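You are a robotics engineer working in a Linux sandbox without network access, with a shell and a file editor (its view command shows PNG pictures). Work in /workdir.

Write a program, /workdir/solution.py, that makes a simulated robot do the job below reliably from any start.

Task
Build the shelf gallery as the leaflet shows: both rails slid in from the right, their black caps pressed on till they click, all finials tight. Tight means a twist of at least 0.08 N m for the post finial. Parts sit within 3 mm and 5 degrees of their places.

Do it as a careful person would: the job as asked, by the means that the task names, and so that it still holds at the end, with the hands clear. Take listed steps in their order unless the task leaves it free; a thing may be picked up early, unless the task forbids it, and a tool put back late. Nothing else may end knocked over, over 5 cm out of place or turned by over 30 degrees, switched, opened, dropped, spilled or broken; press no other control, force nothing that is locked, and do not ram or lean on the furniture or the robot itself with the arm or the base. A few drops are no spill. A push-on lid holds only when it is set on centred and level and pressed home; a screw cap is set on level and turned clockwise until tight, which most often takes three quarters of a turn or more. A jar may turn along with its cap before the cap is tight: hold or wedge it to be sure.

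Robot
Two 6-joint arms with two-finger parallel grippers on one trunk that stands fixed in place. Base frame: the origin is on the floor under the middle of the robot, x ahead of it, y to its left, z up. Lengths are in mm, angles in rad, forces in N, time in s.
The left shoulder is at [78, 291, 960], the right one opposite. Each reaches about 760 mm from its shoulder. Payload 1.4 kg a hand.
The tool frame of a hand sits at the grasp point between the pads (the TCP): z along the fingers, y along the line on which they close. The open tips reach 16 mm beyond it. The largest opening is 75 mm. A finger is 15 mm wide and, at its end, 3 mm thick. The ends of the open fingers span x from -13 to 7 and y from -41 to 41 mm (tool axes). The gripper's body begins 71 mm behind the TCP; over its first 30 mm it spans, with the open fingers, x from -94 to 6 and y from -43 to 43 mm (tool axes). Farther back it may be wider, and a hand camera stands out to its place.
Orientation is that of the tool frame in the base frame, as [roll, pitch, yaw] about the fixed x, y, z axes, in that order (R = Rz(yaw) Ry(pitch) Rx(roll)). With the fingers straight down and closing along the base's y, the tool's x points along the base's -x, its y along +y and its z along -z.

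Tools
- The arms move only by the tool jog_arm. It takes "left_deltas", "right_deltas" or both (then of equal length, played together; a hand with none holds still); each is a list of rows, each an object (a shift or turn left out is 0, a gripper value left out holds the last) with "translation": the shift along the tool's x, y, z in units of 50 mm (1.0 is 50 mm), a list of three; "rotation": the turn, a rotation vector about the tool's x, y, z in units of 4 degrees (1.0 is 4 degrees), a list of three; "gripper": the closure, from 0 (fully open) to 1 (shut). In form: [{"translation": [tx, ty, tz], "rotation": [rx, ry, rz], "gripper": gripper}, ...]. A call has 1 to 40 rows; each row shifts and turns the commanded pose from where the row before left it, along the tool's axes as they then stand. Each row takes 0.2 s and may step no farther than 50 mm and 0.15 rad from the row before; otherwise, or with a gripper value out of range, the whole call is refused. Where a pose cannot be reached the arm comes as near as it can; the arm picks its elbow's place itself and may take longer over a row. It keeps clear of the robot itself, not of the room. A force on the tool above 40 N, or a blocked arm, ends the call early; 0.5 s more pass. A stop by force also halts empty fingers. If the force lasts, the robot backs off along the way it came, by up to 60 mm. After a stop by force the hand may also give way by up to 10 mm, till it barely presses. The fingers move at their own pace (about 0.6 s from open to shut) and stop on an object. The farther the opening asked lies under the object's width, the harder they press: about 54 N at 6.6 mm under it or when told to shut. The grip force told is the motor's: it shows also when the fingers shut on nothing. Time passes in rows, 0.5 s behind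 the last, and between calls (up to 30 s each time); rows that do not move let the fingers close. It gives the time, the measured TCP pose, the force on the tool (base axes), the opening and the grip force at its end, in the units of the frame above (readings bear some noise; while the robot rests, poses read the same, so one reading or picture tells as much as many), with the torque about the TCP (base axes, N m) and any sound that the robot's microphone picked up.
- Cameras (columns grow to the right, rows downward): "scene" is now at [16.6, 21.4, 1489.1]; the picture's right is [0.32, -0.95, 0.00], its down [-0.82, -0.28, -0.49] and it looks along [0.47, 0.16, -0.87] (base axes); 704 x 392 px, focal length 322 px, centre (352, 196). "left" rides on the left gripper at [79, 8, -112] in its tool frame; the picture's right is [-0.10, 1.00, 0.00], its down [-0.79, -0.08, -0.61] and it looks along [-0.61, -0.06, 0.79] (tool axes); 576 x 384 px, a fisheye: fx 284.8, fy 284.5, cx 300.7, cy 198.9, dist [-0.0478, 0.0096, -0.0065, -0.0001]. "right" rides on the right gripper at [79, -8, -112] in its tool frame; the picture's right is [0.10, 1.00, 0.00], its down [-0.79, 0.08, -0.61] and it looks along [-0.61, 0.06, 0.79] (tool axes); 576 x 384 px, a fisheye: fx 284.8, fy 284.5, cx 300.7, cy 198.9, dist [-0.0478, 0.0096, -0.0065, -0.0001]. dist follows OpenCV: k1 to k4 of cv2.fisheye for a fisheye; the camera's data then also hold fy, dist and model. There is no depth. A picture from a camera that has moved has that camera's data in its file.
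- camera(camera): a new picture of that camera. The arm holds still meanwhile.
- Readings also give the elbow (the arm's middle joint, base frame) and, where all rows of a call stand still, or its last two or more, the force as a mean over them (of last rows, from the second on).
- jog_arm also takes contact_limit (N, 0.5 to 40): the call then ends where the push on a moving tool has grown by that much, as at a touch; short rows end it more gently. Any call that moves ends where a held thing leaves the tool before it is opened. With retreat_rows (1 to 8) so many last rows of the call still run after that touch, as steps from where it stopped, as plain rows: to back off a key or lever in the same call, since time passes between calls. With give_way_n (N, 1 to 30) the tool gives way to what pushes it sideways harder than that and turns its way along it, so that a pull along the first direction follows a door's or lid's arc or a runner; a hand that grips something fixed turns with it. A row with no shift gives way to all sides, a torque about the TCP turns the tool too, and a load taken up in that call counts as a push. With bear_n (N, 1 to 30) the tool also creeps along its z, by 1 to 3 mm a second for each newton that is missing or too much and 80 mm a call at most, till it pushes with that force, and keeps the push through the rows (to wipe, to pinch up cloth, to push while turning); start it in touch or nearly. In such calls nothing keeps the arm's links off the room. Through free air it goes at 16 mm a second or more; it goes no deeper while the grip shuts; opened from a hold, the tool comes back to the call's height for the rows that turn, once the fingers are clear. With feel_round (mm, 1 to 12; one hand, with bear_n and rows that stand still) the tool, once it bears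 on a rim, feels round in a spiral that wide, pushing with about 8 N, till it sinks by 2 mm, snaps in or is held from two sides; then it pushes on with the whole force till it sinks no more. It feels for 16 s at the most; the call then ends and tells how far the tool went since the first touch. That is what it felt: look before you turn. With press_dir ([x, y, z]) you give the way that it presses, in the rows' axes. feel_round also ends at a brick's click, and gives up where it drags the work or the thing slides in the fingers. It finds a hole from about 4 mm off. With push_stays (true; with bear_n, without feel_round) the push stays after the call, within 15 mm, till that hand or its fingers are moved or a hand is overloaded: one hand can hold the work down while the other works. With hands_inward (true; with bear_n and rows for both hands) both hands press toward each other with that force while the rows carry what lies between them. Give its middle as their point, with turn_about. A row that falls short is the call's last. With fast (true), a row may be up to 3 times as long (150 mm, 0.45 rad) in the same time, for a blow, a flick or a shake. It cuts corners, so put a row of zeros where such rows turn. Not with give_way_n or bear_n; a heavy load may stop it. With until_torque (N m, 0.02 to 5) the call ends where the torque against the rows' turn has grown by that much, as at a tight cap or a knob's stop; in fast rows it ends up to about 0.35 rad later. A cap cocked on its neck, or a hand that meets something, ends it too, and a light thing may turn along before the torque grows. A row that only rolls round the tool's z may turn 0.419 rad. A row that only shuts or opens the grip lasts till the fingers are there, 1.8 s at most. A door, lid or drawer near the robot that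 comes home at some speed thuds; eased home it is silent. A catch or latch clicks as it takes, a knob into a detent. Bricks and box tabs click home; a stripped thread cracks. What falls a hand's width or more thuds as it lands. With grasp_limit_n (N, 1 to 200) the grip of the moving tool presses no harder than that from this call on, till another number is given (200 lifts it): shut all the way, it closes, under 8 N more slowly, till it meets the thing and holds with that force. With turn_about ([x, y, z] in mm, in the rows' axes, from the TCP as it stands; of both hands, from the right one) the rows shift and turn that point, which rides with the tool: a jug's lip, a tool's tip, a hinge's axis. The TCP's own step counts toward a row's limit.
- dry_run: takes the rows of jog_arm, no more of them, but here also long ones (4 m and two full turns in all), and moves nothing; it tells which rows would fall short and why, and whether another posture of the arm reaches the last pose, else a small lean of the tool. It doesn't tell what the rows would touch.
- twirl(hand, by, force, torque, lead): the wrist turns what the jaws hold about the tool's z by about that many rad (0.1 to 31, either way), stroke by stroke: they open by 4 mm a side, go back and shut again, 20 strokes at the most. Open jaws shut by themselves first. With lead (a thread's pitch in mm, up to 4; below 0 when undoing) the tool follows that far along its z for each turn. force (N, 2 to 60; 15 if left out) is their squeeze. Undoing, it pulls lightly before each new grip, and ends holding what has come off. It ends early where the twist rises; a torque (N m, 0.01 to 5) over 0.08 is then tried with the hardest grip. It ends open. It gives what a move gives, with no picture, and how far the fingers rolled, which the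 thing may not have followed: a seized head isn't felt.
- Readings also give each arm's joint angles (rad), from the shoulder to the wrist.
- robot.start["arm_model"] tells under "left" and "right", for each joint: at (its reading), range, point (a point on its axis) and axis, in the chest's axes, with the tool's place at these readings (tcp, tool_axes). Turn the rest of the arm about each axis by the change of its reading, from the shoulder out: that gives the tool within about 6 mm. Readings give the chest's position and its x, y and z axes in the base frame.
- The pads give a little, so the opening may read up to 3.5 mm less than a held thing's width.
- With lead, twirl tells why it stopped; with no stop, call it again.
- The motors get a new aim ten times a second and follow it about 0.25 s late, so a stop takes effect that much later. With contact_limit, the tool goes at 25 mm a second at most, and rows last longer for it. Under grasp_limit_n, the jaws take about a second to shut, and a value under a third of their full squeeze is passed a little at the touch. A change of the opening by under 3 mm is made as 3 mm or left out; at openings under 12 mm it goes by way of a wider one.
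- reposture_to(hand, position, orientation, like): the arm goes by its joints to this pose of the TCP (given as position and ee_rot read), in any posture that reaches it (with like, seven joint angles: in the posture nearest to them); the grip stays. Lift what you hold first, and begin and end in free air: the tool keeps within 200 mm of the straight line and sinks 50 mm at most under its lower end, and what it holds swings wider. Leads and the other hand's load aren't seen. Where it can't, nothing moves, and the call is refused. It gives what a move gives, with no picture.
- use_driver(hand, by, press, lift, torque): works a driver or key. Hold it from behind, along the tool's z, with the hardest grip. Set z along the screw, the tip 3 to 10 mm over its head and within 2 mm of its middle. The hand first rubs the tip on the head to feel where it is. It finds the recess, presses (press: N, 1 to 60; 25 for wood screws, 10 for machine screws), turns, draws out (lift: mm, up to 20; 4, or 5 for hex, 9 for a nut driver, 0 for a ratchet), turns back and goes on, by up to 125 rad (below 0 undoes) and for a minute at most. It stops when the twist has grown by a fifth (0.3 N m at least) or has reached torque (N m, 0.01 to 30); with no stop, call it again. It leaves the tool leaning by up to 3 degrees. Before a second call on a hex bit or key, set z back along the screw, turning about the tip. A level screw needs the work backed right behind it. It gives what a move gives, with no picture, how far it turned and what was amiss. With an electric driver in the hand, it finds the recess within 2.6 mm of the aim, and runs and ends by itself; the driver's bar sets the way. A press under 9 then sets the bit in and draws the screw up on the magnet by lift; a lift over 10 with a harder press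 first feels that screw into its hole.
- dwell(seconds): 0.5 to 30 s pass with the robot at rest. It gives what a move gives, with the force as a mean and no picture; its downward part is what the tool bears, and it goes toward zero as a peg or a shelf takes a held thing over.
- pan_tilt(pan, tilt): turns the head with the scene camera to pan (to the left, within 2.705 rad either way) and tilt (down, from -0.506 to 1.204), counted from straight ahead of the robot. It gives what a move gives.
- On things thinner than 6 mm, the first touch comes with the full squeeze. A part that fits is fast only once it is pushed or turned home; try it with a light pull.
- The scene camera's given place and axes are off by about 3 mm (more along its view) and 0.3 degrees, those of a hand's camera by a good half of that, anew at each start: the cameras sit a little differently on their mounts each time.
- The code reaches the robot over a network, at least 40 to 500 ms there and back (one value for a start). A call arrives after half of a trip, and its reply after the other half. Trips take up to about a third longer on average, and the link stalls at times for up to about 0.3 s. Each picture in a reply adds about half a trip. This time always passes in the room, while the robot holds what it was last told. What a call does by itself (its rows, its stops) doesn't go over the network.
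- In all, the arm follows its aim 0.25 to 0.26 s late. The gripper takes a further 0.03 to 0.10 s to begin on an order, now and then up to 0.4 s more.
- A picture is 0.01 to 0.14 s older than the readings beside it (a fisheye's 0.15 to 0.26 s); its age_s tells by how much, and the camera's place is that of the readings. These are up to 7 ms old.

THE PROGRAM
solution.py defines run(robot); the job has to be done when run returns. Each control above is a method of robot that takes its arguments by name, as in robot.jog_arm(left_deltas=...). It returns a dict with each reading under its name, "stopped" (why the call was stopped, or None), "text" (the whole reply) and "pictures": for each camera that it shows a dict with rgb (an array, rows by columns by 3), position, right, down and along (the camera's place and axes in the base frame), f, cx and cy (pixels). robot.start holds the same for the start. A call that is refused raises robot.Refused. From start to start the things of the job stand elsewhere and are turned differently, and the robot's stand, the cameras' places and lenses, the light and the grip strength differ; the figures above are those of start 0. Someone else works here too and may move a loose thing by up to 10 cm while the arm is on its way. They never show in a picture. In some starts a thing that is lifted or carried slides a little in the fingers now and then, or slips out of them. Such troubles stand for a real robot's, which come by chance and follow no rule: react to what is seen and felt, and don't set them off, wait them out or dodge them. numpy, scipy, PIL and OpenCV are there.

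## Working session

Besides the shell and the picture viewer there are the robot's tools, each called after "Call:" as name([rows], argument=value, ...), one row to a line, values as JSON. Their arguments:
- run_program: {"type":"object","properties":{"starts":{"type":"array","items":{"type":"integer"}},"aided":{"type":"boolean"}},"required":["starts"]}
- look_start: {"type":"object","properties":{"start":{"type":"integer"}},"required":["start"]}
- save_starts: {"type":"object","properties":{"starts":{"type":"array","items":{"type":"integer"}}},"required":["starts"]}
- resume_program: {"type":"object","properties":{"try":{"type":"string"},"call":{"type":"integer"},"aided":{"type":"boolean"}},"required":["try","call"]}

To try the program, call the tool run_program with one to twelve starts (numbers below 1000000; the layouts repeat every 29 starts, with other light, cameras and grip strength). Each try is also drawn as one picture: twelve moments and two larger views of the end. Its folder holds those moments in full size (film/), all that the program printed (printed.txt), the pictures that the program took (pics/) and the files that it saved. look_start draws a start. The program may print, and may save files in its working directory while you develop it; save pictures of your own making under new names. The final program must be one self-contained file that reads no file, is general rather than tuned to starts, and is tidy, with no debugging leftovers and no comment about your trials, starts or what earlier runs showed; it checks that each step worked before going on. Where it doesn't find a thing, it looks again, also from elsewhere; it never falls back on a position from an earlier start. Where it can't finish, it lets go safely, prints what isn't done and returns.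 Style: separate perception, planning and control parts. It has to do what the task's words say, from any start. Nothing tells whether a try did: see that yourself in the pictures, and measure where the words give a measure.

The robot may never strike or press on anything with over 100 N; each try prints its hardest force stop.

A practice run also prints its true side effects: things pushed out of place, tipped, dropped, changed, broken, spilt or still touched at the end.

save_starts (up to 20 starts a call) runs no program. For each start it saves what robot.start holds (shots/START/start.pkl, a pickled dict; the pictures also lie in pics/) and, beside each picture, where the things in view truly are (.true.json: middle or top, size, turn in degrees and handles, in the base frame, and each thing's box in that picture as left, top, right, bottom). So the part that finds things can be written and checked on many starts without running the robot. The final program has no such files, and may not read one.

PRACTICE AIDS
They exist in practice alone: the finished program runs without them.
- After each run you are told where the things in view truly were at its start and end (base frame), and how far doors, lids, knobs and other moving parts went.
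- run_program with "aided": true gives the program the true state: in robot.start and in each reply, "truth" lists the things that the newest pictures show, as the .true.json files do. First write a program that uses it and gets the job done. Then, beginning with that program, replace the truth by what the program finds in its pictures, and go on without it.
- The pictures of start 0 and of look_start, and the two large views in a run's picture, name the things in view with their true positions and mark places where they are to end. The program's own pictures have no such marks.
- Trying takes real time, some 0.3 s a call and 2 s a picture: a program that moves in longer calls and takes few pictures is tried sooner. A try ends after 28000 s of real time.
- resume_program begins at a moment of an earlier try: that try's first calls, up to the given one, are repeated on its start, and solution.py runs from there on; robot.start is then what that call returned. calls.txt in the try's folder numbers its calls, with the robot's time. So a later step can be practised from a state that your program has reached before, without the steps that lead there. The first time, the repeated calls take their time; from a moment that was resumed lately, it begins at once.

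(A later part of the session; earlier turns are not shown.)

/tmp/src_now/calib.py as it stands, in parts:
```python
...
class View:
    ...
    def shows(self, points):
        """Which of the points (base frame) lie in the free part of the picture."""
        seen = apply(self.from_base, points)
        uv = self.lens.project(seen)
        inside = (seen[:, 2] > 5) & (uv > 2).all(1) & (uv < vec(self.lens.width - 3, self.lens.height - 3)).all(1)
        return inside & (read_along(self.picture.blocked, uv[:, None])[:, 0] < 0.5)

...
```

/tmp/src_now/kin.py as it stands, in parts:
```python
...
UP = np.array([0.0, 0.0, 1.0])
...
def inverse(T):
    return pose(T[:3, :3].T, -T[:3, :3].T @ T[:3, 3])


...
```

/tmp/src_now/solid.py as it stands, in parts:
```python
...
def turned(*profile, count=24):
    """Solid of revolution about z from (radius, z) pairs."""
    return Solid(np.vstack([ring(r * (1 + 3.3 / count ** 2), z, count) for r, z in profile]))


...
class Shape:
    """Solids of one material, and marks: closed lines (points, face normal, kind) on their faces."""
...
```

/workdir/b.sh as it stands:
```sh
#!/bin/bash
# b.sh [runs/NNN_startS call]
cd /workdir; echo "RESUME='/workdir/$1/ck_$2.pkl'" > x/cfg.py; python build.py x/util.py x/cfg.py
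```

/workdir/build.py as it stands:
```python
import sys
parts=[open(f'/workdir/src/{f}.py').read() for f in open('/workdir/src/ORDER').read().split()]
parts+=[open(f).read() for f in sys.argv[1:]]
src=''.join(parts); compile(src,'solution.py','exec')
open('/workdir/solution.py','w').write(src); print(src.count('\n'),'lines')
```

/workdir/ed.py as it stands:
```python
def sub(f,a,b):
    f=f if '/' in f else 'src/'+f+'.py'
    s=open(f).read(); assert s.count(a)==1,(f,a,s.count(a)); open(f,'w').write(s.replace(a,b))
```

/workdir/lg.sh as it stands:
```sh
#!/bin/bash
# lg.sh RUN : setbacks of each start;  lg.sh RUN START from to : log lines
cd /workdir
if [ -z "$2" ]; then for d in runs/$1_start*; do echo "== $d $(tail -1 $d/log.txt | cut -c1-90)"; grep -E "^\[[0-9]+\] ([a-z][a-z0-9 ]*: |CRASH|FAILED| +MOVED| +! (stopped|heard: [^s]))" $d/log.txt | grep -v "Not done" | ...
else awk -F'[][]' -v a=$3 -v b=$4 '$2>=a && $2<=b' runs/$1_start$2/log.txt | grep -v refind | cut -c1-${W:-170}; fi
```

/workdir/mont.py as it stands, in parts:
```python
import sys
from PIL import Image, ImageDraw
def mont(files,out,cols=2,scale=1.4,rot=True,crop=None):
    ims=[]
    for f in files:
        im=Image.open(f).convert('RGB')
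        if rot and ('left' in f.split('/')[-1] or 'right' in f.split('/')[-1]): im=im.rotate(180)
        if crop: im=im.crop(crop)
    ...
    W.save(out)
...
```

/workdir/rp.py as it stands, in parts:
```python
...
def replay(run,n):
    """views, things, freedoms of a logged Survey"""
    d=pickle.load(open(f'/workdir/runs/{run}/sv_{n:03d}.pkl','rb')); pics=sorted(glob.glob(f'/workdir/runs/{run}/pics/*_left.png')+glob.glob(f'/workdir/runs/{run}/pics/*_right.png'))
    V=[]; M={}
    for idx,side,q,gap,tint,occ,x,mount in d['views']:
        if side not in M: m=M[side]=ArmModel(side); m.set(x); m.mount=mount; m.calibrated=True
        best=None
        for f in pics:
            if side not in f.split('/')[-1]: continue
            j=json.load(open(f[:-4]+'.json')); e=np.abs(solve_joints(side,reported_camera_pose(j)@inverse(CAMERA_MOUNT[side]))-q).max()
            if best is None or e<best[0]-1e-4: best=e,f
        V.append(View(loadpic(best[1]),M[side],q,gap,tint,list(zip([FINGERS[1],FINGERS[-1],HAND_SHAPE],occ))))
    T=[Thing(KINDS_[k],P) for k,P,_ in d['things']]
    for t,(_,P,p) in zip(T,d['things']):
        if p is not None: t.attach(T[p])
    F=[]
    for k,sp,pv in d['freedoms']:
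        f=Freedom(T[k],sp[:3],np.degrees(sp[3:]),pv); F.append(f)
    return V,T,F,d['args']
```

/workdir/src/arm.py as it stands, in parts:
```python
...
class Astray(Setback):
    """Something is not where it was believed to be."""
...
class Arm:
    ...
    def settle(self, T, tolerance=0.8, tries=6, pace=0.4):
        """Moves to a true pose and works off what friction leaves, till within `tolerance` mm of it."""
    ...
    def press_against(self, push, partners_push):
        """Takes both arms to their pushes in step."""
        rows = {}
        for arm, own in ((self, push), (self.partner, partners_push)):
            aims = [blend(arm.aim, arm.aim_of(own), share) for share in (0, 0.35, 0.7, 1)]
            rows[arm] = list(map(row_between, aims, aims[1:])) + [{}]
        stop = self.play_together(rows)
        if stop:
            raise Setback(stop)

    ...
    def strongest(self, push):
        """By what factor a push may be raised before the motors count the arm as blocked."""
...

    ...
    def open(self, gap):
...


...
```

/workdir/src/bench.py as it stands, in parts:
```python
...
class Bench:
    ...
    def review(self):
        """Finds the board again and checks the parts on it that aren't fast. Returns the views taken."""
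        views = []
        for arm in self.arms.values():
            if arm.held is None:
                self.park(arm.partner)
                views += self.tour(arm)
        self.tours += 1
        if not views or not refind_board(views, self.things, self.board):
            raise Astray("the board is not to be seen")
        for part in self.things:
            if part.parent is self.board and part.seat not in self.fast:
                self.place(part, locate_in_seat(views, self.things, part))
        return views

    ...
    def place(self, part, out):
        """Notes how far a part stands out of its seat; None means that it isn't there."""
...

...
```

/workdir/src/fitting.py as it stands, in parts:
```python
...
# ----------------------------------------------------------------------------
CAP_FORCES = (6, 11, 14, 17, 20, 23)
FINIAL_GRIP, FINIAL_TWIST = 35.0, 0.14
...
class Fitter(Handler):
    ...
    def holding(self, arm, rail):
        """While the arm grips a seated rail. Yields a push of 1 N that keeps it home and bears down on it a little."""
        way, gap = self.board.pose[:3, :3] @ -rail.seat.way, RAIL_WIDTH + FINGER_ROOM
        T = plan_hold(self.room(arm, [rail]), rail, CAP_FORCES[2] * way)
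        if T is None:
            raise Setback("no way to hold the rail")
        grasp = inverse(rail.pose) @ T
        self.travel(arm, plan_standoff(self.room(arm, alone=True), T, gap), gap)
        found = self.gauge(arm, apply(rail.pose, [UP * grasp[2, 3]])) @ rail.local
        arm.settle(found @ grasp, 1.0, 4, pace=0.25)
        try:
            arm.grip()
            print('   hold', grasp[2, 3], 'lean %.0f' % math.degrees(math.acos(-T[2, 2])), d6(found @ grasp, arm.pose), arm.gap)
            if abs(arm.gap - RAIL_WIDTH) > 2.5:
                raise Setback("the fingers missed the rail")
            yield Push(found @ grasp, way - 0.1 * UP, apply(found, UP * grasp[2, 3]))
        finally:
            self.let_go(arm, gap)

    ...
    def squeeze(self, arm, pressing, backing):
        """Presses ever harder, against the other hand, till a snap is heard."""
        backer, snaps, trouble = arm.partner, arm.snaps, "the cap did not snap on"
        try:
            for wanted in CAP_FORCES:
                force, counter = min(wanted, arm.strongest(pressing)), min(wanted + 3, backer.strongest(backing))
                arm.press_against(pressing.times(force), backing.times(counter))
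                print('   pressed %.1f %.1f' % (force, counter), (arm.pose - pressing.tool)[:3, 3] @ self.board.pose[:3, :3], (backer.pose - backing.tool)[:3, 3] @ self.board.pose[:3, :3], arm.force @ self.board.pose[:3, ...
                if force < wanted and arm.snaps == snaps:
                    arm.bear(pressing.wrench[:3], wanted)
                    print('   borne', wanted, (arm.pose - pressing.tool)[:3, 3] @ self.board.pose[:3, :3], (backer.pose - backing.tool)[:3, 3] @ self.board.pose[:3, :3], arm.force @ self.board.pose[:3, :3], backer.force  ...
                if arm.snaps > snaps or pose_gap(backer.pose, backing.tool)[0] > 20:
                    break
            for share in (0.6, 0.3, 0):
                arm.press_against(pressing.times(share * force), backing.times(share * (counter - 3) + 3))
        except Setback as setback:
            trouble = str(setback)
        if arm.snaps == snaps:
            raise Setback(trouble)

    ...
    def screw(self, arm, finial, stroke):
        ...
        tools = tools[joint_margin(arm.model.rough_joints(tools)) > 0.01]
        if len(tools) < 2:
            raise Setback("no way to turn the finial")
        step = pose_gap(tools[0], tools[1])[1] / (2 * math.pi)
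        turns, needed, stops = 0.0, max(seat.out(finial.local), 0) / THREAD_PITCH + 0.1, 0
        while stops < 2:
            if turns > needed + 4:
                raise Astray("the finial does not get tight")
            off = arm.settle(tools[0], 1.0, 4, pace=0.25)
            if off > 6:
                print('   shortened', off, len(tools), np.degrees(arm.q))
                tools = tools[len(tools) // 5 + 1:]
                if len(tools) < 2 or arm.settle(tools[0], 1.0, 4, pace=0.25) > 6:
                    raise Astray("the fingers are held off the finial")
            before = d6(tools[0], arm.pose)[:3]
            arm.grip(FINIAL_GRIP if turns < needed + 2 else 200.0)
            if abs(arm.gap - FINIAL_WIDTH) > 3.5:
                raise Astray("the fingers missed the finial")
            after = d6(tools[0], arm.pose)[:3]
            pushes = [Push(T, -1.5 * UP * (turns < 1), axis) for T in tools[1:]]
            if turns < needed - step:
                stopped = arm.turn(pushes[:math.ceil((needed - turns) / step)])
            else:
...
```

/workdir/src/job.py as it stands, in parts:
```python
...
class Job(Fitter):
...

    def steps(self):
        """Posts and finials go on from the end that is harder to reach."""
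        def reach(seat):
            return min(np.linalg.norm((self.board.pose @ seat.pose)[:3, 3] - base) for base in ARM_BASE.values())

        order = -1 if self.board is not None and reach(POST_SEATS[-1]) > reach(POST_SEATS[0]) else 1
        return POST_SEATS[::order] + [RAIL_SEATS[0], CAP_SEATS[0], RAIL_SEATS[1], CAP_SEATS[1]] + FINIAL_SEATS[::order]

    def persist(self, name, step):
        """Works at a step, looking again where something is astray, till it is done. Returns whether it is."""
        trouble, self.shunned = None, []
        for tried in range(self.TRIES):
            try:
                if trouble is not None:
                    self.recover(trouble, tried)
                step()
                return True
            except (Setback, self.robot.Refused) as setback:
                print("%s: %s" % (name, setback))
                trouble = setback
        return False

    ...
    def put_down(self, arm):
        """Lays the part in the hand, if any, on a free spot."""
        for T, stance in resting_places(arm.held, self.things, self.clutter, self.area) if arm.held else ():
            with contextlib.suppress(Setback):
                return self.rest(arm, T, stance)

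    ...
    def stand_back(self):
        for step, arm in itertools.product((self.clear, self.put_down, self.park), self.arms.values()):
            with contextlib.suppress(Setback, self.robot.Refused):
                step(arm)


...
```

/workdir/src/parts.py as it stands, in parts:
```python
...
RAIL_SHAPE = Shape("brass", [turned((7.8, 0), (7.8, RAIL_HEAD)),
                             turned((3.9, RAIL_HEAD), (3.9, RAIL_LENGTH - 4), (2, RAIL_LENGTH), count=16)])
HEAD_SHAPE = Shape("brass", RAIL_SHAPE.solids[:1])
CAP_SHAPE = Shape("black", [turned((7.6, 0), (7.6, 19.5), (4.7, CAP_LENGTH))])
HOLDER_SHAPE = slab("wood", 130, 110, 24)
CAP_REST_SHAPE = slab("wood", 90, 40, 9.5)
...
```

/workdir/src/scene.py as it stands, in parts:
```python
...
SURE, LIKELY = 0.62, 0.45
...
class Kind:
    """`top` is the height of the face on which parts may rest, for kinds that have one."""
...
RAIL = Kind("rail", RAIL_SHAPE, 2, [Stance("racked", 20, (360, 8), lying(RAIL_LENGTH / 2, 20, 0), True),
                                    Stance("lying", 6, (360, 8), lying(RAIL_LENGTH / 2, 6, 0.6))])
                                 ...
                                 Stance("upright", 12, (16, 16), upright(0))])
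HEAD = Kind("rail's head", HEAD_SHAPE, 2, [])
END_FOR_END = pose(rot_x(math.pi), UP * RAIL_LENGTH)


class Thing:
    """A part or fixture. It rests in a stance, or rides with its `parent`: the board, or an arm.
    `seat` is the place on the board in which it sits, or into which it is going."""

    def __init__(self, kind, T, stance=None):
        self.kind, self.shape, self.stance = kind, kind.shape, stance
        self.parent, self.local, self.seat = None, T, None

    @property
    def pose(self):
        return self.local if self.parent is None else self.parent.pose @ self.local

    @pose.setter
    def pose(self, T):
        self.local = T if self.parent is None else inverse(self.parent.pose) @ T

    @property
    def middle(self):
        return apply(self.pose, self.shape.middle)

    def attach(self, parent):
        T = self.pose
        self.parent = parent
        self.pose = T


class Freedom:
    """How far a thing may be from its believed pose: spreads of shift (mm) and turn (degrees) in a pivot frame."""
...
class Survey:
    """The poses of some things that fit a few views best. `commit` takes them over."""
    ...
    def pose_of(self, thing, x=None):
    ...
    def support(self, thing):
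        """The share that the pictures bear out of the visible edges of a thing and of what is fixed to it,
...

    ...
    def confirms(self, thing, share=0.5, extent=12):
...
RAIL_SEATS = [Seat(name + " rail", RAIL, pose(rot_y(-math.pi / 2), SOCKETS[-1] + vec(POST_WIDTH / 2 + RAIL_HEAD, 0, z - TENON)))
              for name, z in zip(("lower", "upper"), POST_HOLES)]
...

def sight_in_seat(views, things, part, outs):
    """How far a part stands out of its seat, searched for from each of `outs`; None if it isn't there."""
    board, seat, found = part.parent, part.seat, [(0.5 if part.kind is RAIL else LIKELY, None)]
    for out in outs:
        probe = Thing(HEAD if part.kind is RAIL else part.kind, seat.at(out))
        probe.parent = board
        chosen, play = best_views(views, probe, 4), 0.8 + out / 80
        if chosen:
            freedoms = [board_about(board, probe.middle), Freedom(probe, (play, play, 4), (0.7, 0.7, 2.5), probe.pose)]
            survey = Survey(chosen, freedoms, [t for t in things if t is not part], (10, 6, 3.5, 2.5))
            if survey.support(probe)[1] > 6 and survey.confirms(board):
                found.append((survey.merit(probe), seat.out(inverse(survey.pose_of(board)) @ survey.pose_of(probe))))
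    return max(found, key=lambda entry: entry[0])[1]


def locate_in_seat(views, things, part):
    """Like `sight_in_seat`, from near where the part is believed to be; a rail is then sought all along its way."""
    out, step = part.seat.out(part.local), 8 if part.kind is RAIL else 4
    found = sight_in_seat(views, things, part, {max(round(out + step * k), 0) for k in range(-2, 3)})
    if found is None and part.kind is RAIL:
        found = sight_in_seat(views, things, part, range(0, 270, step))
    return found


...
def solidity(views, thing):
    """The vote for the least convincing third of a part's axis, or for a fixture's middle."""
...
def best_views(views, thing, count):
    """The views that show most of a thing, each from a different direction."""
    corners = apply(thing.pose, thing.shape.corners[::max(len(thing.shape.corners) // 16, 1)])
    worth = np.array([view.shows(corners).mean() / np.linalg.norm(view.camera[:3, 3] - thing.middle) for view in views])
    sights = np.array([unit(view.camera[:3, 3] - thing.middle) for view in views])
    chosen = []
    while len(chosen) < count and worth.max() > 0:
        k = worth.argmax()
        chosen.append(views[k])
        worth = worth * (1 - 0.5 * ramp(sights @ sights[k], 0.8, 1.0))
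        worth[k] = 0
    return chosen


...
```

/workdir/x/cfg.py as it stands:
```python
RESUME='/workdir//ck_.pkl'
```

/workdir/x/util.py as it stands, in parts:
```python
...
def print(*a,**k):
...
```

```bash
cd /workdir && ls runs/053_start121/pics/*.png | awk -F/ '{print $NF}' | sort -n | sed -n 55,66p | tr '\n' ' '; grep camera runs/053_start121/calls.txt | sed -n 52,63p | tr '\n' ';'; grep -E "sight_in_seat" runs/053_start121/log.txt | awk -F'head ' '/^\[360\]/{print $2}' | cut -c1-8 | tr '\n' ' '
```

```text
289_left.png 293_right.png 294_left.png 305_left.png 309_left.png 324_left.png 328_right.png 329_left.png 345_left.png 352_left.png 368_left.png 372_right.png 250 503.2 s camera;254 508.9 s camera;255 509.6 s camera;265 539.6 s camera;269 550.0 s camera;283 579.7 s camera;287 587.2 s camera;288 587.9 s camera;302 622.3 s camera;309 642.9 s camera;324 677.3 s camera;328 687.3 s camera;0.45/19  0.10/19  0.45/19  0.04/19  0.18/19  0.49/9 [ 0.52/9 [ 0.44/11  0.32/13  0.25/14  0.25/17  0.28/17  0.22/18  0.20/18  0.21/18  0.20/19  0.19/19  0.19/19  0.20/19  0.25/19  0.23/19  0.13/21  0.18/21  0.31/21  0.21/21  0.17/21  0.17/21  0.14/21  0.16/20  0.45/19  0.45/19  0.02/19  0.11/19  0.08/19  0.02/21  0.00/21  0.00/21  0.01/21  0.01/21  
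```

```bash
cd /workdir && ls runs/053_start121/pics/*.png | awk -F/ '{print $NF}' | sort -n | sed -n 67,74p | tr '\n' ' '; python mont.py runs/053_start121/my_039* runs/053_start121/my_040* runs/053_start121/my_046* runs/053_start121/my_079* -o v/a.png -c 4 -s 0.8
```

```text
377_right.png 378_left.png 398_left.png 399_left.png 406_left.png 410_left.png 434_left.png 438_left.png 
```

View /workdir/v/a.png

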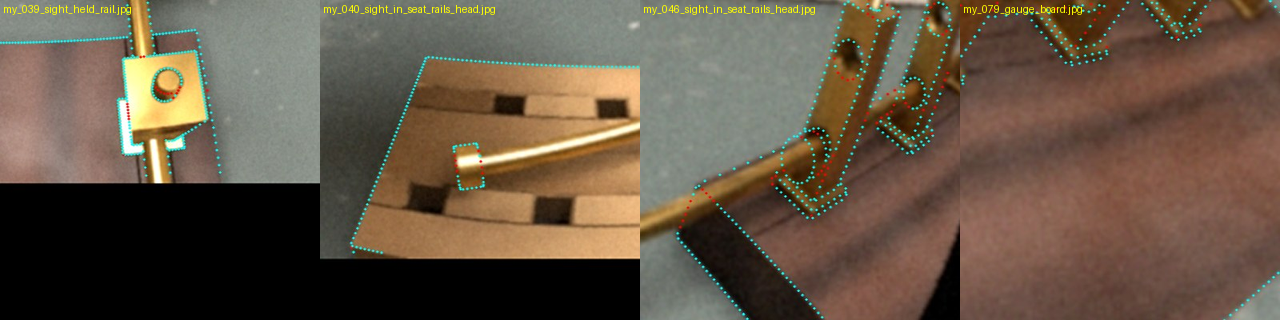

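```bash
cd /workdir && python - <<'E'
from PIL import Image
import glob,numpy as np
f=[glob.glob(p)[0] for p in ('runs/053_start119/my_067*','runs/053_start116/my_034*','runs/051_start68/my_016*')]
a=[np.array(Image.open(x)) for x in f]
Image.fromarray(np.hstack(a)).save('v/a.png'); print([x.shape for x in a])
E
W=200 ./lg.sh 053 119 588 760 | grep -v "#[0-9]* \(sight_in\|head\)" | head -8; grep -B3 "not in the hand" runs/053_start1{29,39}/log.txt | cut -c1-190
```

```text
[(400, 400, 3), (400, 800, 3), (400, 800, 3)]
[588] finial 1: stopped in row 1 (right hand): the arm was blocked (hand on something outside); the commanded pose is now the measured one
[588] SETBACK in <lambda> fit_finial screw settle glide jog
[593]    stroke right 128 lean 60
[600]     #69 gauge r board 0.69/317 [ 3.4 -0.6  0.5  0.1  0.1  0.1] cams
[606]    turned 0.36 False [4.5 2.  2.1] [4.2 2.5 2.2] [ 5.  -2.9 -4.5] 19.7 [-0.05, -0.03, 0.05]
[633]    turned 1.42 False [4.3 0.3 1.5] [ 0.6  0.6 -0.7] [ 0.8 -5.1 -3.3] 20.2 [-0.02, 0.04, -0.01]
[672]    shortened 10.104253564241134 17 [ 13.   73.7  31.8  51.4 -57.8 -67.8]
[679]    turned 3.11 False [-1.8 -0.2 -0.6] [-1.6  2.5 -0.2] [-2.6 -1.5 -0.4] 20.0 [0.0, 0.01, 0.03]
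runs/053_start129/log.txt-[1249]    grip [ 0.  -1.3  1.8  0.3  0.3  0.2] gap 20.1
runs/053_start129/log.txt-[1265]     #93 sight_held r board 0.78/1339 [ 1.2 -0.8  0.4 -0.1  0.3 -0.2] finial 0.34/33 [-0.4 -0.2 -0.5  0.3  2.1  0.7] cams 2.2
runs/053_start129/log.txt-[1265]     # held err [ 1.1 -0.   0.2]
runs/053_start129/log.txt:[1265] finial 3: the finial is not in the hand as thought
--
runs/053_start139/log.txt-[978]    on top 3.2353142065175433
runs/053_start139/log.txt-[987]     #81 sight_held r board 0.64/643 [ 1.5 -0.6  1.6 -0.1  0.3 -0. ] finial 0.33/20 [ 0.1  0.4  0.  -0.9  3.1 -0.9] cams
runs/053_start139/log.txt-[987]     # held err [-2.6  1.4  0.9]
runs/053_start139/log.txt:[992] finial 2: the finial is not in the hand as thought
```

View /workdir/v/a.png

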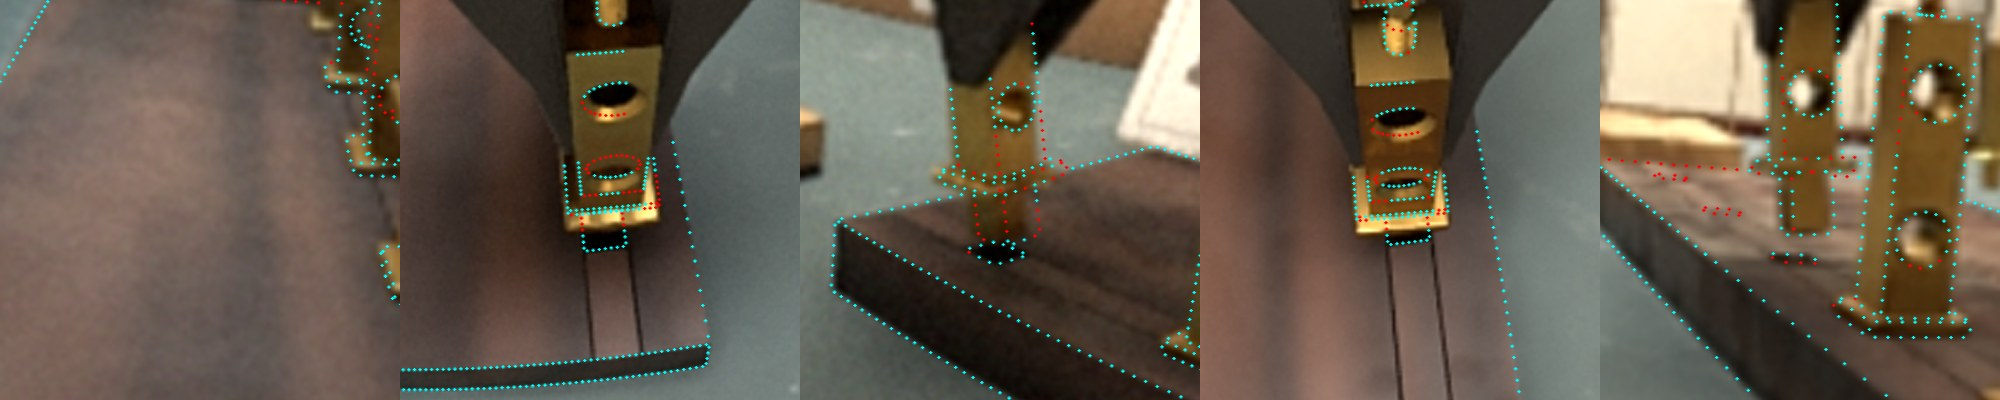

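```bash
cd /workdir && python - <<'E'
from ed import sub
sub('scene','while len(chosen) < count and worth.max() > 0:','while len(chosen) < count and worth.max(initial=0) > 0:')
sub('parts','''HEAD_SHAPE = Shape("brass", RAIL_SHAPE.solids[:1])
''','''HEAD_SHAPE = Shape("brass", RAIL_SHAPE.solids[:1])
STUB_SHAPE = Shape("brass", [turned((3.9, -45), (3.9, -5), count=16)])
''')
sub('scene','''HEAD = Kind("rail's head", HEAD_SHAPE, 2, [])
''','''HEAD = Kind("rail's head", HEAD_SHAPE, 2, [])
STUB = Kind("shaft behind a supposed head", STUB_SHAPE, 0, [])
''')
sub('scene','''    board, seat, found = part.parent, part.seat, [(0.5 if part.kind is RAIL else LIKELY, None)]
    for out in outs:
''','''    board, seat, others, found = part.parent, part.seat, [t for t in things if t is not part], [(least, None)]
    for out in outs:
''')
sub('scene','def sight_in_seat(views, things, part, outs):','def sight_in_seat(views, things, part, outs, least):')
sub('scene','''            survey = Survey(chosen, freedoms, [t for t in things if t is not part], (10, 6, 3.5, 2.5))
            if survey.support(probe)[1] > 6 and survey.confirms(board):
                found.append((survey.merit(probe), seat.out(inverse(survey.pose_of(board)) @ survey.pose_of(probe))))
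''','''            survey = Survey(chosen, freedoms, others, (10, 6, 3.5, 2.5))
            merit, T = survey.merit(probe), survey.pose_of(probe)
            if survey.support(probe)[1] > 6 and survey.confirms(board) and merit > least:
                if part.kind is not RAIL or not shaft_goes_on(chosen, others, T):
                    found.append((merit, seat.out(inverse(survey.pose_of(board)) @ T)))
''')
sub('scene','''def sight_in_seat(''','''def shaft_goes_on(views, things, T):
    """Whether a rail's shaft is seen behind what looks like its head at T."""
    stub = Thing(STUB, T)
    survey = Survey(views, [Freedom(stub, (2, 2, 0.1), (2, 2, 0.1), T)], things)
    return survey.support(stub)[1] > 6 and survey.merit(stub) > 0.4


def sight_in_seat(''')
sub('scene','''{max(round(out + step * k), 0) for k in range(-2, 3)})
''','''{max(round(out + step * k), 0) for k in range(-2, 3)}, least)
''')
sub('scene','''    out, step = part.seat.out(part.local), 8 if part.kind is RAIL else 4
''','''    out, (step, least) = part.seat.out(part.local), (8, 0.4) if part.kind is RAIL else (4, LIKELY)
''')
sub('scene','range(0, 270, step))','range(0, 270, step), 0.5)')
sub('bench','''                self.place(part, locate_in_seat(views, self.things, part))
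''','''                out = locate_in_seat(views, self.things, part)
                if out is not None or part.kind is not RAIL or solidity(views, part) < 0:
                    self.place(part, out)
''')
sub('fitting','CAP_FORCES = (6, 11, 14, 17, 20, 23)','CAP_FORCES = (6, 14, 17, 20, 23)')
s=open('src/fitting.py').read().replace('CAP_FORCES[2]','CAP_FORCES[1]'); open('src/fitting.py','w').write(s)
sub('fitting','''                force, counter = min(wanted, arm.strongest(pressing)), min(wanted + 3, backer.strongest(backing))
''','''                force = min(wanted, arm.strongest(pressing))
                counter = min(wanted + 3, backer.strongest(backing) * wanted / min(wanted, CAP_FORCES[1]))
''')
sub('fitting','way - 0.1 * UP, apply','way - 0.25 * UP, apply')
sub('fitting','''            if off > 6:
                print(''','''            if 6 < off < 13 and len(tools) > 3:
                print(''')
sub('fitting','''                if len(tools) < 2 or arm.settle(tools[0], 1.0, 4, pace=0.25) > 6:
                    raise Astray("the fingers are held off the finial")
''','''                off = arm.settle(tools[0], 1.0, 4, pace=0.25)
            if off > 6:
                raise Astray("the fingers are held off the finial")
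''')
sub('arm','''for share in (0, 0.35, 0.7, 1)]
            rows[arm] = list(map(row_between, aims, aims[1:])) + [{}]
''','''for share in np.linspace(0, 1, 5)]
            rows[arm] = list(map(row_between, aims, aims[1:])) + [{}] * 2
''')
sub('job','''            except (Setback, self.robot.Refused) as setback:
                print("%s: %s" % (name, setback))
''','''            except self.troubles as setback:
                print("%s: %s" % (name, setback))
''')
sub('job','''    def steps(self):
''','''    @property
    def troubles(self):
        """Besides setbacks: calls that the robot refuses, and sums that fail on what a view shows."""
        return Setback, self.robot.Refused, ValueError, IndexError, ArithmeticError, cv2.error

    def steps(self):
''')
sub('job','            with contextlib.suppress(Setback):\n                self.survey()','            with contextlib.suppress(*self.troubles):\n                self.survey()')
sub('job','with contextlib.suppress(Setback, self.robot.Refused):','with contextlib.suppress(*self.troubles):')
E
cat > t_stub.py <<'E'
from rp import *
import builtins,sys,re; P=builtins.print
for run in sys.argv[1:]:
    L=open(f'/workdir/runs/{run}/log.txt').read(); out=[]
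    for m in re.finditer(r"\[(\d+)\] +#(\d+) sight_in_seat .*rail's head (\d\.\d+)/(\d+)",L):
        if float(m[3])<0.38: continue
        V,T,F,a=replay(run,int(m[2])); s=Survey(V,F,[t for t in T if t is not F[1].thing],(10,6,3.5,2.5)); h=F[1].thing
        Tp=s.pose_of(h); stub=Thing(STUB,Tp); o=[t for t in T if t is not h]
        s2=Survey(V,[Freedom(stub,(2,2,0.1),(2,2,0.1),Tp)],o)
        out.append('[%s] out %.0f m %.2f stub %.2f/%d %.2f'%(m[1],RAIL_SEATS[0].out(inverse(s.pose_of(T[0]))@Tp),s.merit(h),*s2.support(stub),s2.merit(stub))) if s2.merit(stub)>0.2 or s.merit(h)<0.5 else out.append('.')
    P(run,*out)
E
sed -i 's/CAP,FINIAL)}/CAP,FINIAL,HEAD)}/' x/util.py; grep -n "^KINDS_" x/util.py; ./b.sh
```

```text
4:KINDS_={k.name:k for k in (BOARD,HOLDER,RAIL_REST,CAP_REST,RAIL,POST,FINIAL,CAP)}
2934 lines
```

```bash
cd /workdir && sed -i 's/POST,FINIAL,CAP)}/POST,FINIAL,CAP)}/' x/util.py; sed -i 's/T=\[Thing(KINDS_\[k\],P)/T=[Thing(KINDS_.get(k,HEAD),P)/' rp.py; timeout 560 python t_stub.py $(cd runs; ls -d 05[13]_*) 2>&1 | cut -c1-420
```

```text
051_start115 . . . . . . .
051_start62 . . . . . . . . . .
051_start64 . . . . . . . . . . .
051_start66 . . . . . . . . . . . .
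051_start68 . . . . . . . . . . .
051_start74 . . . . . . . . . . . . . . . . . .
051_start84 . . . . . . . . . . . . . . .
053_start116 . . . . . . . . . . . . . .
053_start119 . . . . . . . . . . .
053_start121 [360] out 197 m 0.45 stub 0.02/38 0.00 [360] out 198 m 0.45 stub 0.02/38 0.00 [360] out -1 m 0.49 stub 0.71/19 0.71 [360] out 5 m 0.52 stub 0.74/20 0.74 [360] out 14 m 0.44 stub 0.72/23 0.72 [360] out 197 m 0.45 stub 0.02/38 0.00 [360] out 198 m 0.45 stub 0.02/38 0.00 [453] out -7 m 0.62 stub 0.55/54 0.55 [453] out -6 m 0.55 stub 0.53/54 0.53 [454] out 2 m 0.45 stub 0.43/14 0.32 [454] out 2 m 0.48 stub 0
053_start129 . . . . . . . .
053_start136 [374] out 203 m 0.68 stub 0.24/27 0.24 . . . . . . . . . . . . .
053_start139 [435] out 193 m 0.47 stub 0.03/37 0.01 . . [597] out 194 m 0.40 stub 0.01/36 0.00 . . . . . .
053_start143 . . . . . . . . . . . . . .
```

```bash
cd /workdir && python - <<'E'
from ed import sub
sub('scene','survey.merit(stub) > 0.4','survey.merit(stub) > 0.3')
E
./b.sh; ls -d runs/0{35,36,41,44,47,51,53}_* | wc -l; grep -B2 -h -E "the (post|finial|cap|rail) is not where it was" runs/0{35,36,41,44,47,51,53}_*/log.txt | grep -E "take|not where" | cut -c1-100; grep -l -E "the (post|finial|cap|rail) is not where it was" runs/0{35,36,41,44,47,51,53}_*/log.txt
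```

```text
2934 lines
56
[1133]   take finial lying [ 513.4 -373.1  739.9] right lean 4 (np.float64(20.4),)
[1137]     #72 take r finial 0.00/42 [-0.  0. -0. -0. -0.  0.] cams
[1137] finial 2: the finial is not where it was
[522]   take rail racked [354.1  52.9 749.7] right lean 1 (np.float64(7.8),)
[527] upper rail: the rail is not where it was
[798] cap of the lower rail: the cap is not where it was
[500]   take finial lying [ 521.9 -199.7  740.6] right lean 30 (np.float64(20.4),)
[504] finial 5: the finial is not where it was
[231]   take post upright [200.9 326.7 778.3] left lean 12 (np.float64(16.0),)
[235] post 2: the post is not where it was
[504]   take post upright [206.3 324.2 778.2] left lean 12 (np.float64(16.0),)
[508] post 1: the post is not where it was
[590] post 1: the post is not where it was
[746]   take post upright [176.8 396.1 776.9] left lean 10 (34.0, 26.0)
[750] post 1: the post is not where it was
[1628]   take finial lying [ 642.  -163.9  739. ] right lean 30 (np.float64(20.4),)
[1632] finial 1: the finial is not where it was
[270]   take post lying [445.5 230.9 741.4] left lean 27 (np.float64(16.0),)
[275] post 1: the post is not where it was
[578]   take finial upright [ 547.7 -325.3  746.5] right lean 0 (np.float64(20.4),)
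[583] finial 5: the finial is not where it was
[56]   take finial lying [ 758.1 -307.7  739.7] right lean 54 (34.0, 26.0)
[60] gathering: the finial is not where it was
runs/035_start13/log.txt
runs/036_start31/log.txt
runs/036_start34/log.txt
runs/036_start39/log.txt
runs/036_start41/log.txt
runs/036_start45/log.txt
runs/041_start43/log.txt
runs/047_start60/log.txt
runs/053_start129/log.txt
```

Call:
run_program(starts=[117,127,128,133,134,135,142], aided=true)

```text
start 117: the program ran to its end; ended at 3457 s after 1536 calls; force stops 0; side effects: none; picture: runs/054_start117/film.png
truly, at the start (base frame, mm): oak shelf board middle [526.0, 193.0, 742.0], turned -79.0 degrees; gallery post middle [374.0, 391.0, 778.0], turned -168.0 degrees; gallery post middle [349.0, 336.0, 778.0], turned 158.0 degrees; gallery post middle [255.0, 207.0, 778.0], turned 139.0 degrees; gallery post middle [354.0, 452.0, 778.0], turned 49.0 degrees; gallery post middle [270.0, 470.0, 778.0], turned 131.0 degrees; gallery rail middle [319.0, 108.0, 750.0], turned 174.0 degrees; gallery rail middle [368.0, 102.0, 750.0], turned 174.0 degrees; post finial middle [431.0, -90.0, 740.0], turned 81.0 degrees; post finial middle [483.0, -140.0, 740.0], turned 43.0 degrees; post finial middle [387.0, -192.0, 740.0], turned -51.0 degrees; post finial middle [589.0, -123.0, 740.0], turned 175.0 degrees; post finial middle [690.0, -74.0, 740.0], turned -161.0 degrees; rail end cap middle [265.0, 392.0, 746.0], turned -174.0 degrees; rail end cap middle [315.0, 397.0, 746.0], turned -174.0 degrees; rail rest middle [344.0, 102.0, 740.0], turned -96.0 degrees
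truly, at the end (base frame, mm): oak shelf board middle [526.0, 193.0, 742.0], turned -79.0 degrees; gallery post middle [512.0, 28.0, 785.0], turned -79.0 degrees; gallery post middle [482.0, 185.0, 785.0], turned 98.0 degrees; gallery post middle [467.0, 263.0, 785.0], turned 99.0 degrees; gallery post middle [452.0, 342.0, 785.0], turned -80.0 degrees; gallery post middle [497.0, 106.0, 785.0], turned 98.0 degrees; gallery rail middle [481.0, 190.0, 807.0], turned -169.0 degrees; gallery rail middle [481.0, 191.0, 775.0], turned -169.0 degrees; post finial middle [512.0, 28.0, 840.0], turned 175.0 degrees; post finial middle [482.0, 185.0, 840.0], turned -158.0 degrees; post finial middle [497.0, 106.0, 840.0], turned 176.0 degrees; post finial middle [467.0, 263.0, 840.0], turned 134.0 degrees; post finial middle [452.0, 342.0, 840.0], turned 151.0 degrees; rail end cap middle [448.0, 366.0, 775.0], turned -169.0 degrees; rail end cap middle [448.0, 366.0, 807.0], turned -169.0 degrees; end cap rest middle [293.0, 394.0, 735.0], turned -83.0 degrees
[1536] The shelf gallery is built.

start 127: the program ran to its end; ended at 3884 s after 2031 calls; force stops 0; side effects: none; picture: runs/054_start127/film.png
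truly, at the start (base frame, mm): oak shelf board middle [598.0, 50.0, 742.0], turned -88.0 degrees; gallery post middle [500.0, 307.0, 778.0], turned 47.0 degrees; gallery post middle [555.0, 295.0, 778.0], turned 145.0 degrees; gallery post middle [451.0, 434.0, 778.0], turned -4.0 degrees; gallery post middle [460.0, 247.0, 778.0], turned 110.0 degrees; gallery post middle [382.0, 427.0, 778.0], turned 78.0 degrees; gallery rail middle [410.0, -49.0, 750.0], turned -174.0 degrees; gallery rail middle [460.0, -44.0, 750.0], turned -174.0 degrees; post finial middle [549.0, -239.0, 740.0], turned -17.0 degrees; post finial middle [552.0, -389.0, 740.0], turned -65.0 degrees; post finial middle [660.0, -444.0, 740.0], turned 17.0 degrees; post finial middle [611.0, -231.0, 740.0], turned 174.0 degrees; post finial middle [686.0, -233.0, 740.0], turned 35.0 degrees; rail end cap middle [364.0, 322.0, 746.0], turned -172.0 degrees; rail end cap middle [414.0, 330.0, 746.0], turned -172.0 degrees; rail rest middle [436.0, -50.0, 740.0], turned -84.0 degrees
truly, at the end (base frame, mm): oak shelf board middle [596.0, 52.0, 742.0], turned -89.0 degrees; gallery post middle [552.0, -29.0, 785.0], turned 89.0 degrees; gallery post middle [547.0, 211.0, 785.0], turned 88.0 degrees; gallery post middle [549.0, 131.0, 785.0], turned 89.0 degrees; gallery post middle [551.0, 51.0, 785.0], turned 91.0 degrees; gallery post middle [555.0, -109.0, 785.0], turned 91.0 degrees; gallery rail middle [551.0, 57.0, 775.0], turned -179.0 degrees; gallery rail middle [551.0, 57.0, 807.0], turned -179.0 degrees; post finial middle [551.0, 51.0, 840.0], turned 175.0 degrees; post finial middle [552.0, -29.0, 840.0], turned 147.0 degrees; post finial middle [549.0, 131.0, 840.0], turned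 -170.0 degrees; post finial middle [555.0, -109.0, 840.0], turned -92.0 degrees; post finial middle [547.0, 211.0, 840.0], turned 157.0 degrees; rail end cap middle [547.0, 235.0, 807.0], turned -179.0 degrees; rail end cap middle [547.0, 235.0, 775.0], turned -179.0 degrees; end cap rest middle [393.0, 325.0, 735.0], turned -82.0 degrees
[2031] The shelf gallery is built.

start 128: the program ran to its end; ended at 2937 s after 1507 calls; force stops 0; side effects: none; picture: runs/054_start128/film.png
truly, at the start (base frame, mm): oak shelf board middle [408.0, 150.0, 742.0], turned -91.0 degrees; gallery post middle [243.0, 520.0, 778.0], turned -19.0 degrees; gallery post middle [603.0, 344.0, 778.0], turned 178.0 degrees; gallery post middle [348.0, 604.0, 778.0], turned -75.0 degrees; gallery post middle [266.0, 326.0, 778.0], turned 161.0 degrees; gallery post middle [203.0, 328.0, 778.0], turned 117.0 degrees; gallery rail middle [224.0, 106.0, 750.0], turned 176.0 degrees; gallery rail middle [274.0, 103.0, 750.0], turned 176.0 degrees; post finial middle [456.0, -142.0, 740.0], turned 72.0 degrees; post finial middle [418.0, -278.0, 740.0], turned -149.0 degrees; post finial middle [500.0, -365.0, 740.0], turned 64.0 degrees; post finial middle [693.0, -103.0, 740.0], turned -155.0 degrees; post finial middle [595.0, -129.0, 740.0], turned -18.0 degrees; rail end cap middle [219.0, 440.0, 746.0], turned 171.0 degrees; rail end cap middle [269.0, 433.0, 746.0], turned 171.0 degrees; rail rest middle [249.0, 101.0, 740.0], turned -94.0 degrees
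truly, at the end (base frame, mm): oak shelf board middle [408.0, 150.0, 742.0], turned -91.0 degrees; gallery post middle [363.0, 152.0, 785.0], turned -94.0 degrees; gallery post middle [366.0, 312.0, 785.0], turned -92.0 degrees; gallery post middle [359.0, -8.0, 785.0], turned 89.0 degrees; gallery post middle [361.0, 72.0, 785.0], turned 89.0 degrees; gallery post middle [364.0, 231.0, 785.0], turned 85.0 degrees; gallery rail middle [363.0, 157.0, 807.0], turned 179.0 degrees; gallery rail middle [363.0, 157.0, 775.0], turned 179.0 degrees; post finial middle [363.0, 152.0, 840.0], turned -151.0 degrees; post finial middle [364.0, 231.0, 840.0], turned 172.0 degrees; post finial middle [359.0, -8.0, 840.0], turned -95.0 degrees; post finial middle [361.0, 72.0, 840.0], turned 149.0 degrees; post finial middle [366.0, 312.0, 840.0], turned -110.0 degrees; rail end cap middle [367.0, 336.0, 807.0], turned -1.0 degrees; rail end cap middle [367.0, 335.0, 775.0], turned -1.0 degrees; end cap rest middle [242.0, 437.0, 735.0], turned -98.0 degrees
[1507] The shelf gallery is built.

start 133: the program ran to its end; ended at 3253 s after 1439 calls; force stops 0; side effects: none; picture: runs/054_start133/film.png
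truly, at the start (base frame, mm): oak shelf board middle [537.0, 221.0, 742.0], turned -102.0 degrees; gallery post middle [665.0, 574.0, 778.0], turned 118.0 degrees; gallery post middle [368.0, 340.0, 778.0], turned -51.0 degrees; gallery post middle [604.0, 513.0, 778.0], turned 73.0 degrees; gallery post middle [333.0, 625.0, 778.0], turned 63.0 degrees; gallery post middle [313.0, 501.0, 778.0], turned 76.0 degrees; gallery rail middle [329.0, 59.0, 750.0], turned -178.0 degrees; gallery rail middle [379.0, 61.0, 750.0], turned -178.0 degrees; post finial middle [454.0, -30.0, 740.0], turned -70.0 degrees; post finial middle [556.0, -116.0, 740.0], turned -39.0 degrees; post finial middle [523.0, -197.0, 746.0], turned 72.0 degrees; post finial middle [584.0, -24.0, 740.0], turned 140.0 degrees; post finial middle [625.0, -171.0, 740.0], turned 5.0 degrees; rail end cap middle [298.0, 402.0, 746.0], turned -155.0 degrees; rail end cap middle [344.0, 423.0, 746.0], turned -155.0 degrees; end cap rest middle [322.0, 413.0, 735.0], turned -65.0 degrees
truly, at the end (base frame, mm): oak shelf board middle [537.0, 222.0, 742.0], turned -102.0 degrees; gallery post middle [459.0, 75.0, 785.0], turned 78.0 degrees; gallery post middle [493.0, 231.0, 785.0], turned -102.0 degrees; gallery post middle [476.0, 153.0, 785.0], turned 75.0 degrees; gallery post middle [527.0, 388.0, 785.0], turned 76.0 degrees; gallery post middle [510.0, 309.0, 785.0], turned -105.0 degrees; gallery rail middle [494.0, 237.0, 807.0], turned 168.0 degrees; gallery rail middle [495.0, 237.0, 775.0], turned 168.0 degrees; post finial middle [527.0, 388.0, 840.0], turned 152.0 degrees; post finial middle [493.0, 231.0, 840.0], turned -133.0 degrees; post finial middle [459.0, 75.0, 840.0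], turned 97.0 degrees; post finial middle [510.0, 309.0, 840.0], turned -123.0 degrees; post finial middle [476.0, 153.0, 840.0], turned -139.0 degrees; end cap rest middle [322.0, 413.0, 735.0], turned -65.0 degrees; post holder middle [500.0, 555.0, 742.0], turned -90.0 degrees
[1439] The shelf gallery is built.

start 134: the program ran to its end; ended at 4216 s after 2234 calls; force stops 0; side effects: none; picture: runs/054_start134/film.png
truly, at the start (base frame, mm): oak shelf board middle [499.0, 145.0, 742.0], turned 89.0 degrees; gallery post middle [567.0, 558.0, 778.0], turned 151.0 degrees; gallery post middle [638.0, 216.0, 778.0], turned 135.0 degrees; gallery post middle [574.0, 412.0, 778.0], turned 40.0 degrees; gallery post middle [319.0, 228.0, 778.0], turned 67.0 degrees; gallery post middle [324.0, 466.0, 778.0], turned 49.0 degrees; gallery rail middle [317.0, -47.0, 750.0], turned 171.0 degrees; gallery rail middle [366.0, -55.0, 750.0], turned 171.0 degrees; post finial middle [630.0, -83.0, 740.0], turned -20.0 degrees; post finial middle [402.0, -312.0, 740.0], turned 131.0 degrees; post finial middle [499.0, -347.0, 740.0], turned -25.0 degrees; post finial middle [693.0, -149.0, 740.0], turned -125.0 degrees; post finial middle [579.0, -139.0, 740.0], turned 165.0 degrees; rail end cap middle [330.0, 320.0, 746.0], turned -161.0 degrees; rail end cap middle [377.0, 336.0, 746.0], turned -161.0 degrees; rail rest middle [342.0, -55.0, 740.0], turned -99.0 degrees
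truly, at the end (base frame, mm): oak shelf board middle [499.0, 144.0, 742.0], turned 89.0 degrees; gallery post middle [546.0, 223.0, 785.0], turned 87.0 degrees; gallery post middle [548.0, 303.0, 785.0], turned -91.0 degrees; gallery post middle [544.0, 143.0, 785.0], turned -94.0 degrees; gallery post middle [543.0, 63.0, 785.0], turned -94.0 degrees; gallery post middle [541.0, -17.0, 785.0], turned 86.0 degrees; gallery rail middle [544.0, 137.0, 807.0], turned -1.0 degrees; gallery rail middle [545.0, 137.0, 775.0], turned -1.0 degrees; post finial middle [546.0, 223.0, 840.0], turned -176.0 degrees; post finial middle [543.0, 63.0, 840.0], turned 146.0 degrees; post finial middle [541.0, -17.0, 840.0], turned 160.0 degrees; post finial middle [548.0, 303.0, 840.0], turned -140.0 degrees; post finial middle [544.0, 143.0, 840.0], turned 97.0 degrees; rail end cap middle [541.0, -41.0, 807.0], turned -1.0 degrees; rail end cap middle [541.0, -41.0, 775.0], turned -1.0 degrees; end cap rest middle [353.0, 325.0, 735.0], turned -71.0 degrees
[2234] The shelf gallery is built.

start 135: the program ran to its end; ended at 3017 s after 1517 calls; force stops 0; side effects: none; picture: runs/054_start135/film.png
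truly, at the start (base frame, mm): oak shelf board middle [468.0, 3.0, 742.0], turned -94.0 degrees; gallery post middle [274.0, 427.0, 778.0], turned 12.0 degrees; gallery post middle [452.0, 512.0, 778.0], turned -139.0 degrees; gallery post middle [566.0, 281.0, 778.0], turned 166.0 degrees; gallery post middle [322.0, 428.0, 778.0], turned -94.0 degrees; gallery post middle [498.0, 260.0, 778.0], turned 94.0 degrees; gallery rail middle [245.0, -2.0, 750.0], turned -179.0 degrees; gallery rail middle [295.0, -2.0, 750.0], turned -179.0 degrees; post finial middle [412.0, -280.0, 740.0], turned 152.0 degrees; post finial middle [331.0, -283.0, 740.0], turned 102.0 degrees; post finial middle [430.0, -416.0, 740.0], turned -60.0 degrees; post finial middle [556.0, -239.0, 740.0], turned 25.0 degrees; post finial middle [699.0, -268.0, 740.0], turned -135.0 degrees; rail end cap middle [289.0, 336.0, 746.0], turned -176.0 degrees; rail end cap middle [339.0, 339.0, 746.0], turned -176.0 degrees; end cap rest middle [315.0, 337.0, 735.0], turned -86.0 degrees
truly, at the end (base frame, mm): oak shelf board middle [468.0, 3.0, 742.0], turned -94.0 degrees; gallery post middle [411.0, -152.0, 785.0], turned -94.0 degrees; gallery post middle [430.0, 87.0, 785.0], turned 86.0 degrees; gallery post middle [417.0, -73.0, 785.0], turned 83.0 degrees; gallery post middle [423.0, 7.0, 785.0], turned -97.0 degrees; gallery post middle [436.0, 167.0, 785.0], turned 85.0 degrees; gallery rail middle [424.0, 13.0, 807.0], turned 176.0 degrees; gallery rail middle [424.0, 13.0, 775.0], turned 176.0 degrees; post finial middle [423.0, 7.0, 840.0], turned 146.0 degrees; post finial middle [430.0, 87.0, 840.0], turned -162.0 degrees; post finial middle [436.0, 167.0, 840.0], turned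 -171.0 degrees; post finial middle [411.0, -152.0, 840.0], turned 88.0 degrees; post finial middle [417.0, -73.0, 840.0], turned 127.0 degrees; rail end cap middle [437.0, 191.0, 775.0], turned 176.0 degrees; rail end cap middle [437.0, 191.0, 807.0], turned 176.0 degrees; end cap rest middle [312.0, 337.0, 735.0], turned -86.0 degrees
[1517] The shelf gallery is built.

start 142: the program ran to its end; ended at 4026 s after 1980 calls; force stops 0; side effects: none; picture: runs/054_start142/film.png
truly, at the start (base frame, mm): oak shelf board middle [525.0, 183.0, 742.0], turned -91.0 degrees; gallery post middle [602.0, 549.0, 778.0], turned -17.0 degrees; gallery post middle [494.0, 439.0, 740.0], turned -136.0 degrees; gallery post middle [634.0, 247.0, 778.0], turned 88.0 degrees; gallery post middle [280.0, 340.0, 778.0], turned -161.0 degrees; gallery post middle [411.0, 275.0, 778.0], turned -102.0 degrees; gallery rail middle [314.0, 63.0, 750.0], turned -178.0 degrees; gallery rail middle [364.0, 65.0, 750.0], turned -178.0 degrees; post finial middle [483.0, -64.0, 740.0], turned -100.0 degrees; post finial middle [587.0, -188.0, 740.0], turned 24.0 degrees; post finial middle [440.0, -190.0, 740.0], turned 43.0 degrees; post finial middle [633.0, 19.0, 740.0], turned -171.0 degrees; post finial middle [633.0, -120.0, 740.0], turned 143.0 degrees; rail end cap middle [294.0, 405.0, 746.0], turned 175.0 degrees; rail end cap middle [344.0, 400.0, 746.0], turned 175.0 degrees; rail rest middle [340.0, 60.0, 740.0], turned -88.0 degrees
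truly, at the end (base frame, mm): oak shelf board middle [536.0, 190.0, 742.0], turned -88.0 degrees; gallery post middle [489.0, 269.0, 785.0], turned -91.0 degrees; gallery post middle [487.0, 349.0, 785.0], turned -89.0 degrees; gallery post middle [491.0, 189.0, 785.0], turned 91.0 degrees; gallery post middle [493.0, 109.0, 785.0], turned -91.0 degrees; gallery post middle [496.0, 29.0, 785.0], turned -88.0 degrees; gallery rail middle [491.0, 195.0, 775.0], turned -178.0 degrees; gallery rail middle [491.0, 195.0, 807.0], turned -178.0 degrees; post finial middle [493.0, 109.0, 840.0], turned 162.0 degrees; post finial middle [489.0, 269.0, 840.0], turned -132.0 degrees; post finial middle [496.0, 29.0, 840.0], turned -179.0 degrees; post finial middle [491.0, 189.0, 840.0], turned -139.0 degrees; post finial middle [487.0, 349.0, 840.0], turned -130.0 degrees; rail end cap middle [486.0, 373.0, 775.0], turned -178.0 degrees; rail end cap middle [486.0, 373.0, 807.0], turned 2.0 degrees; end cap rest middle [323.0, 401.0, 735.0], turned -95.0 degrees
[1980] The shelf gallery is built.
```

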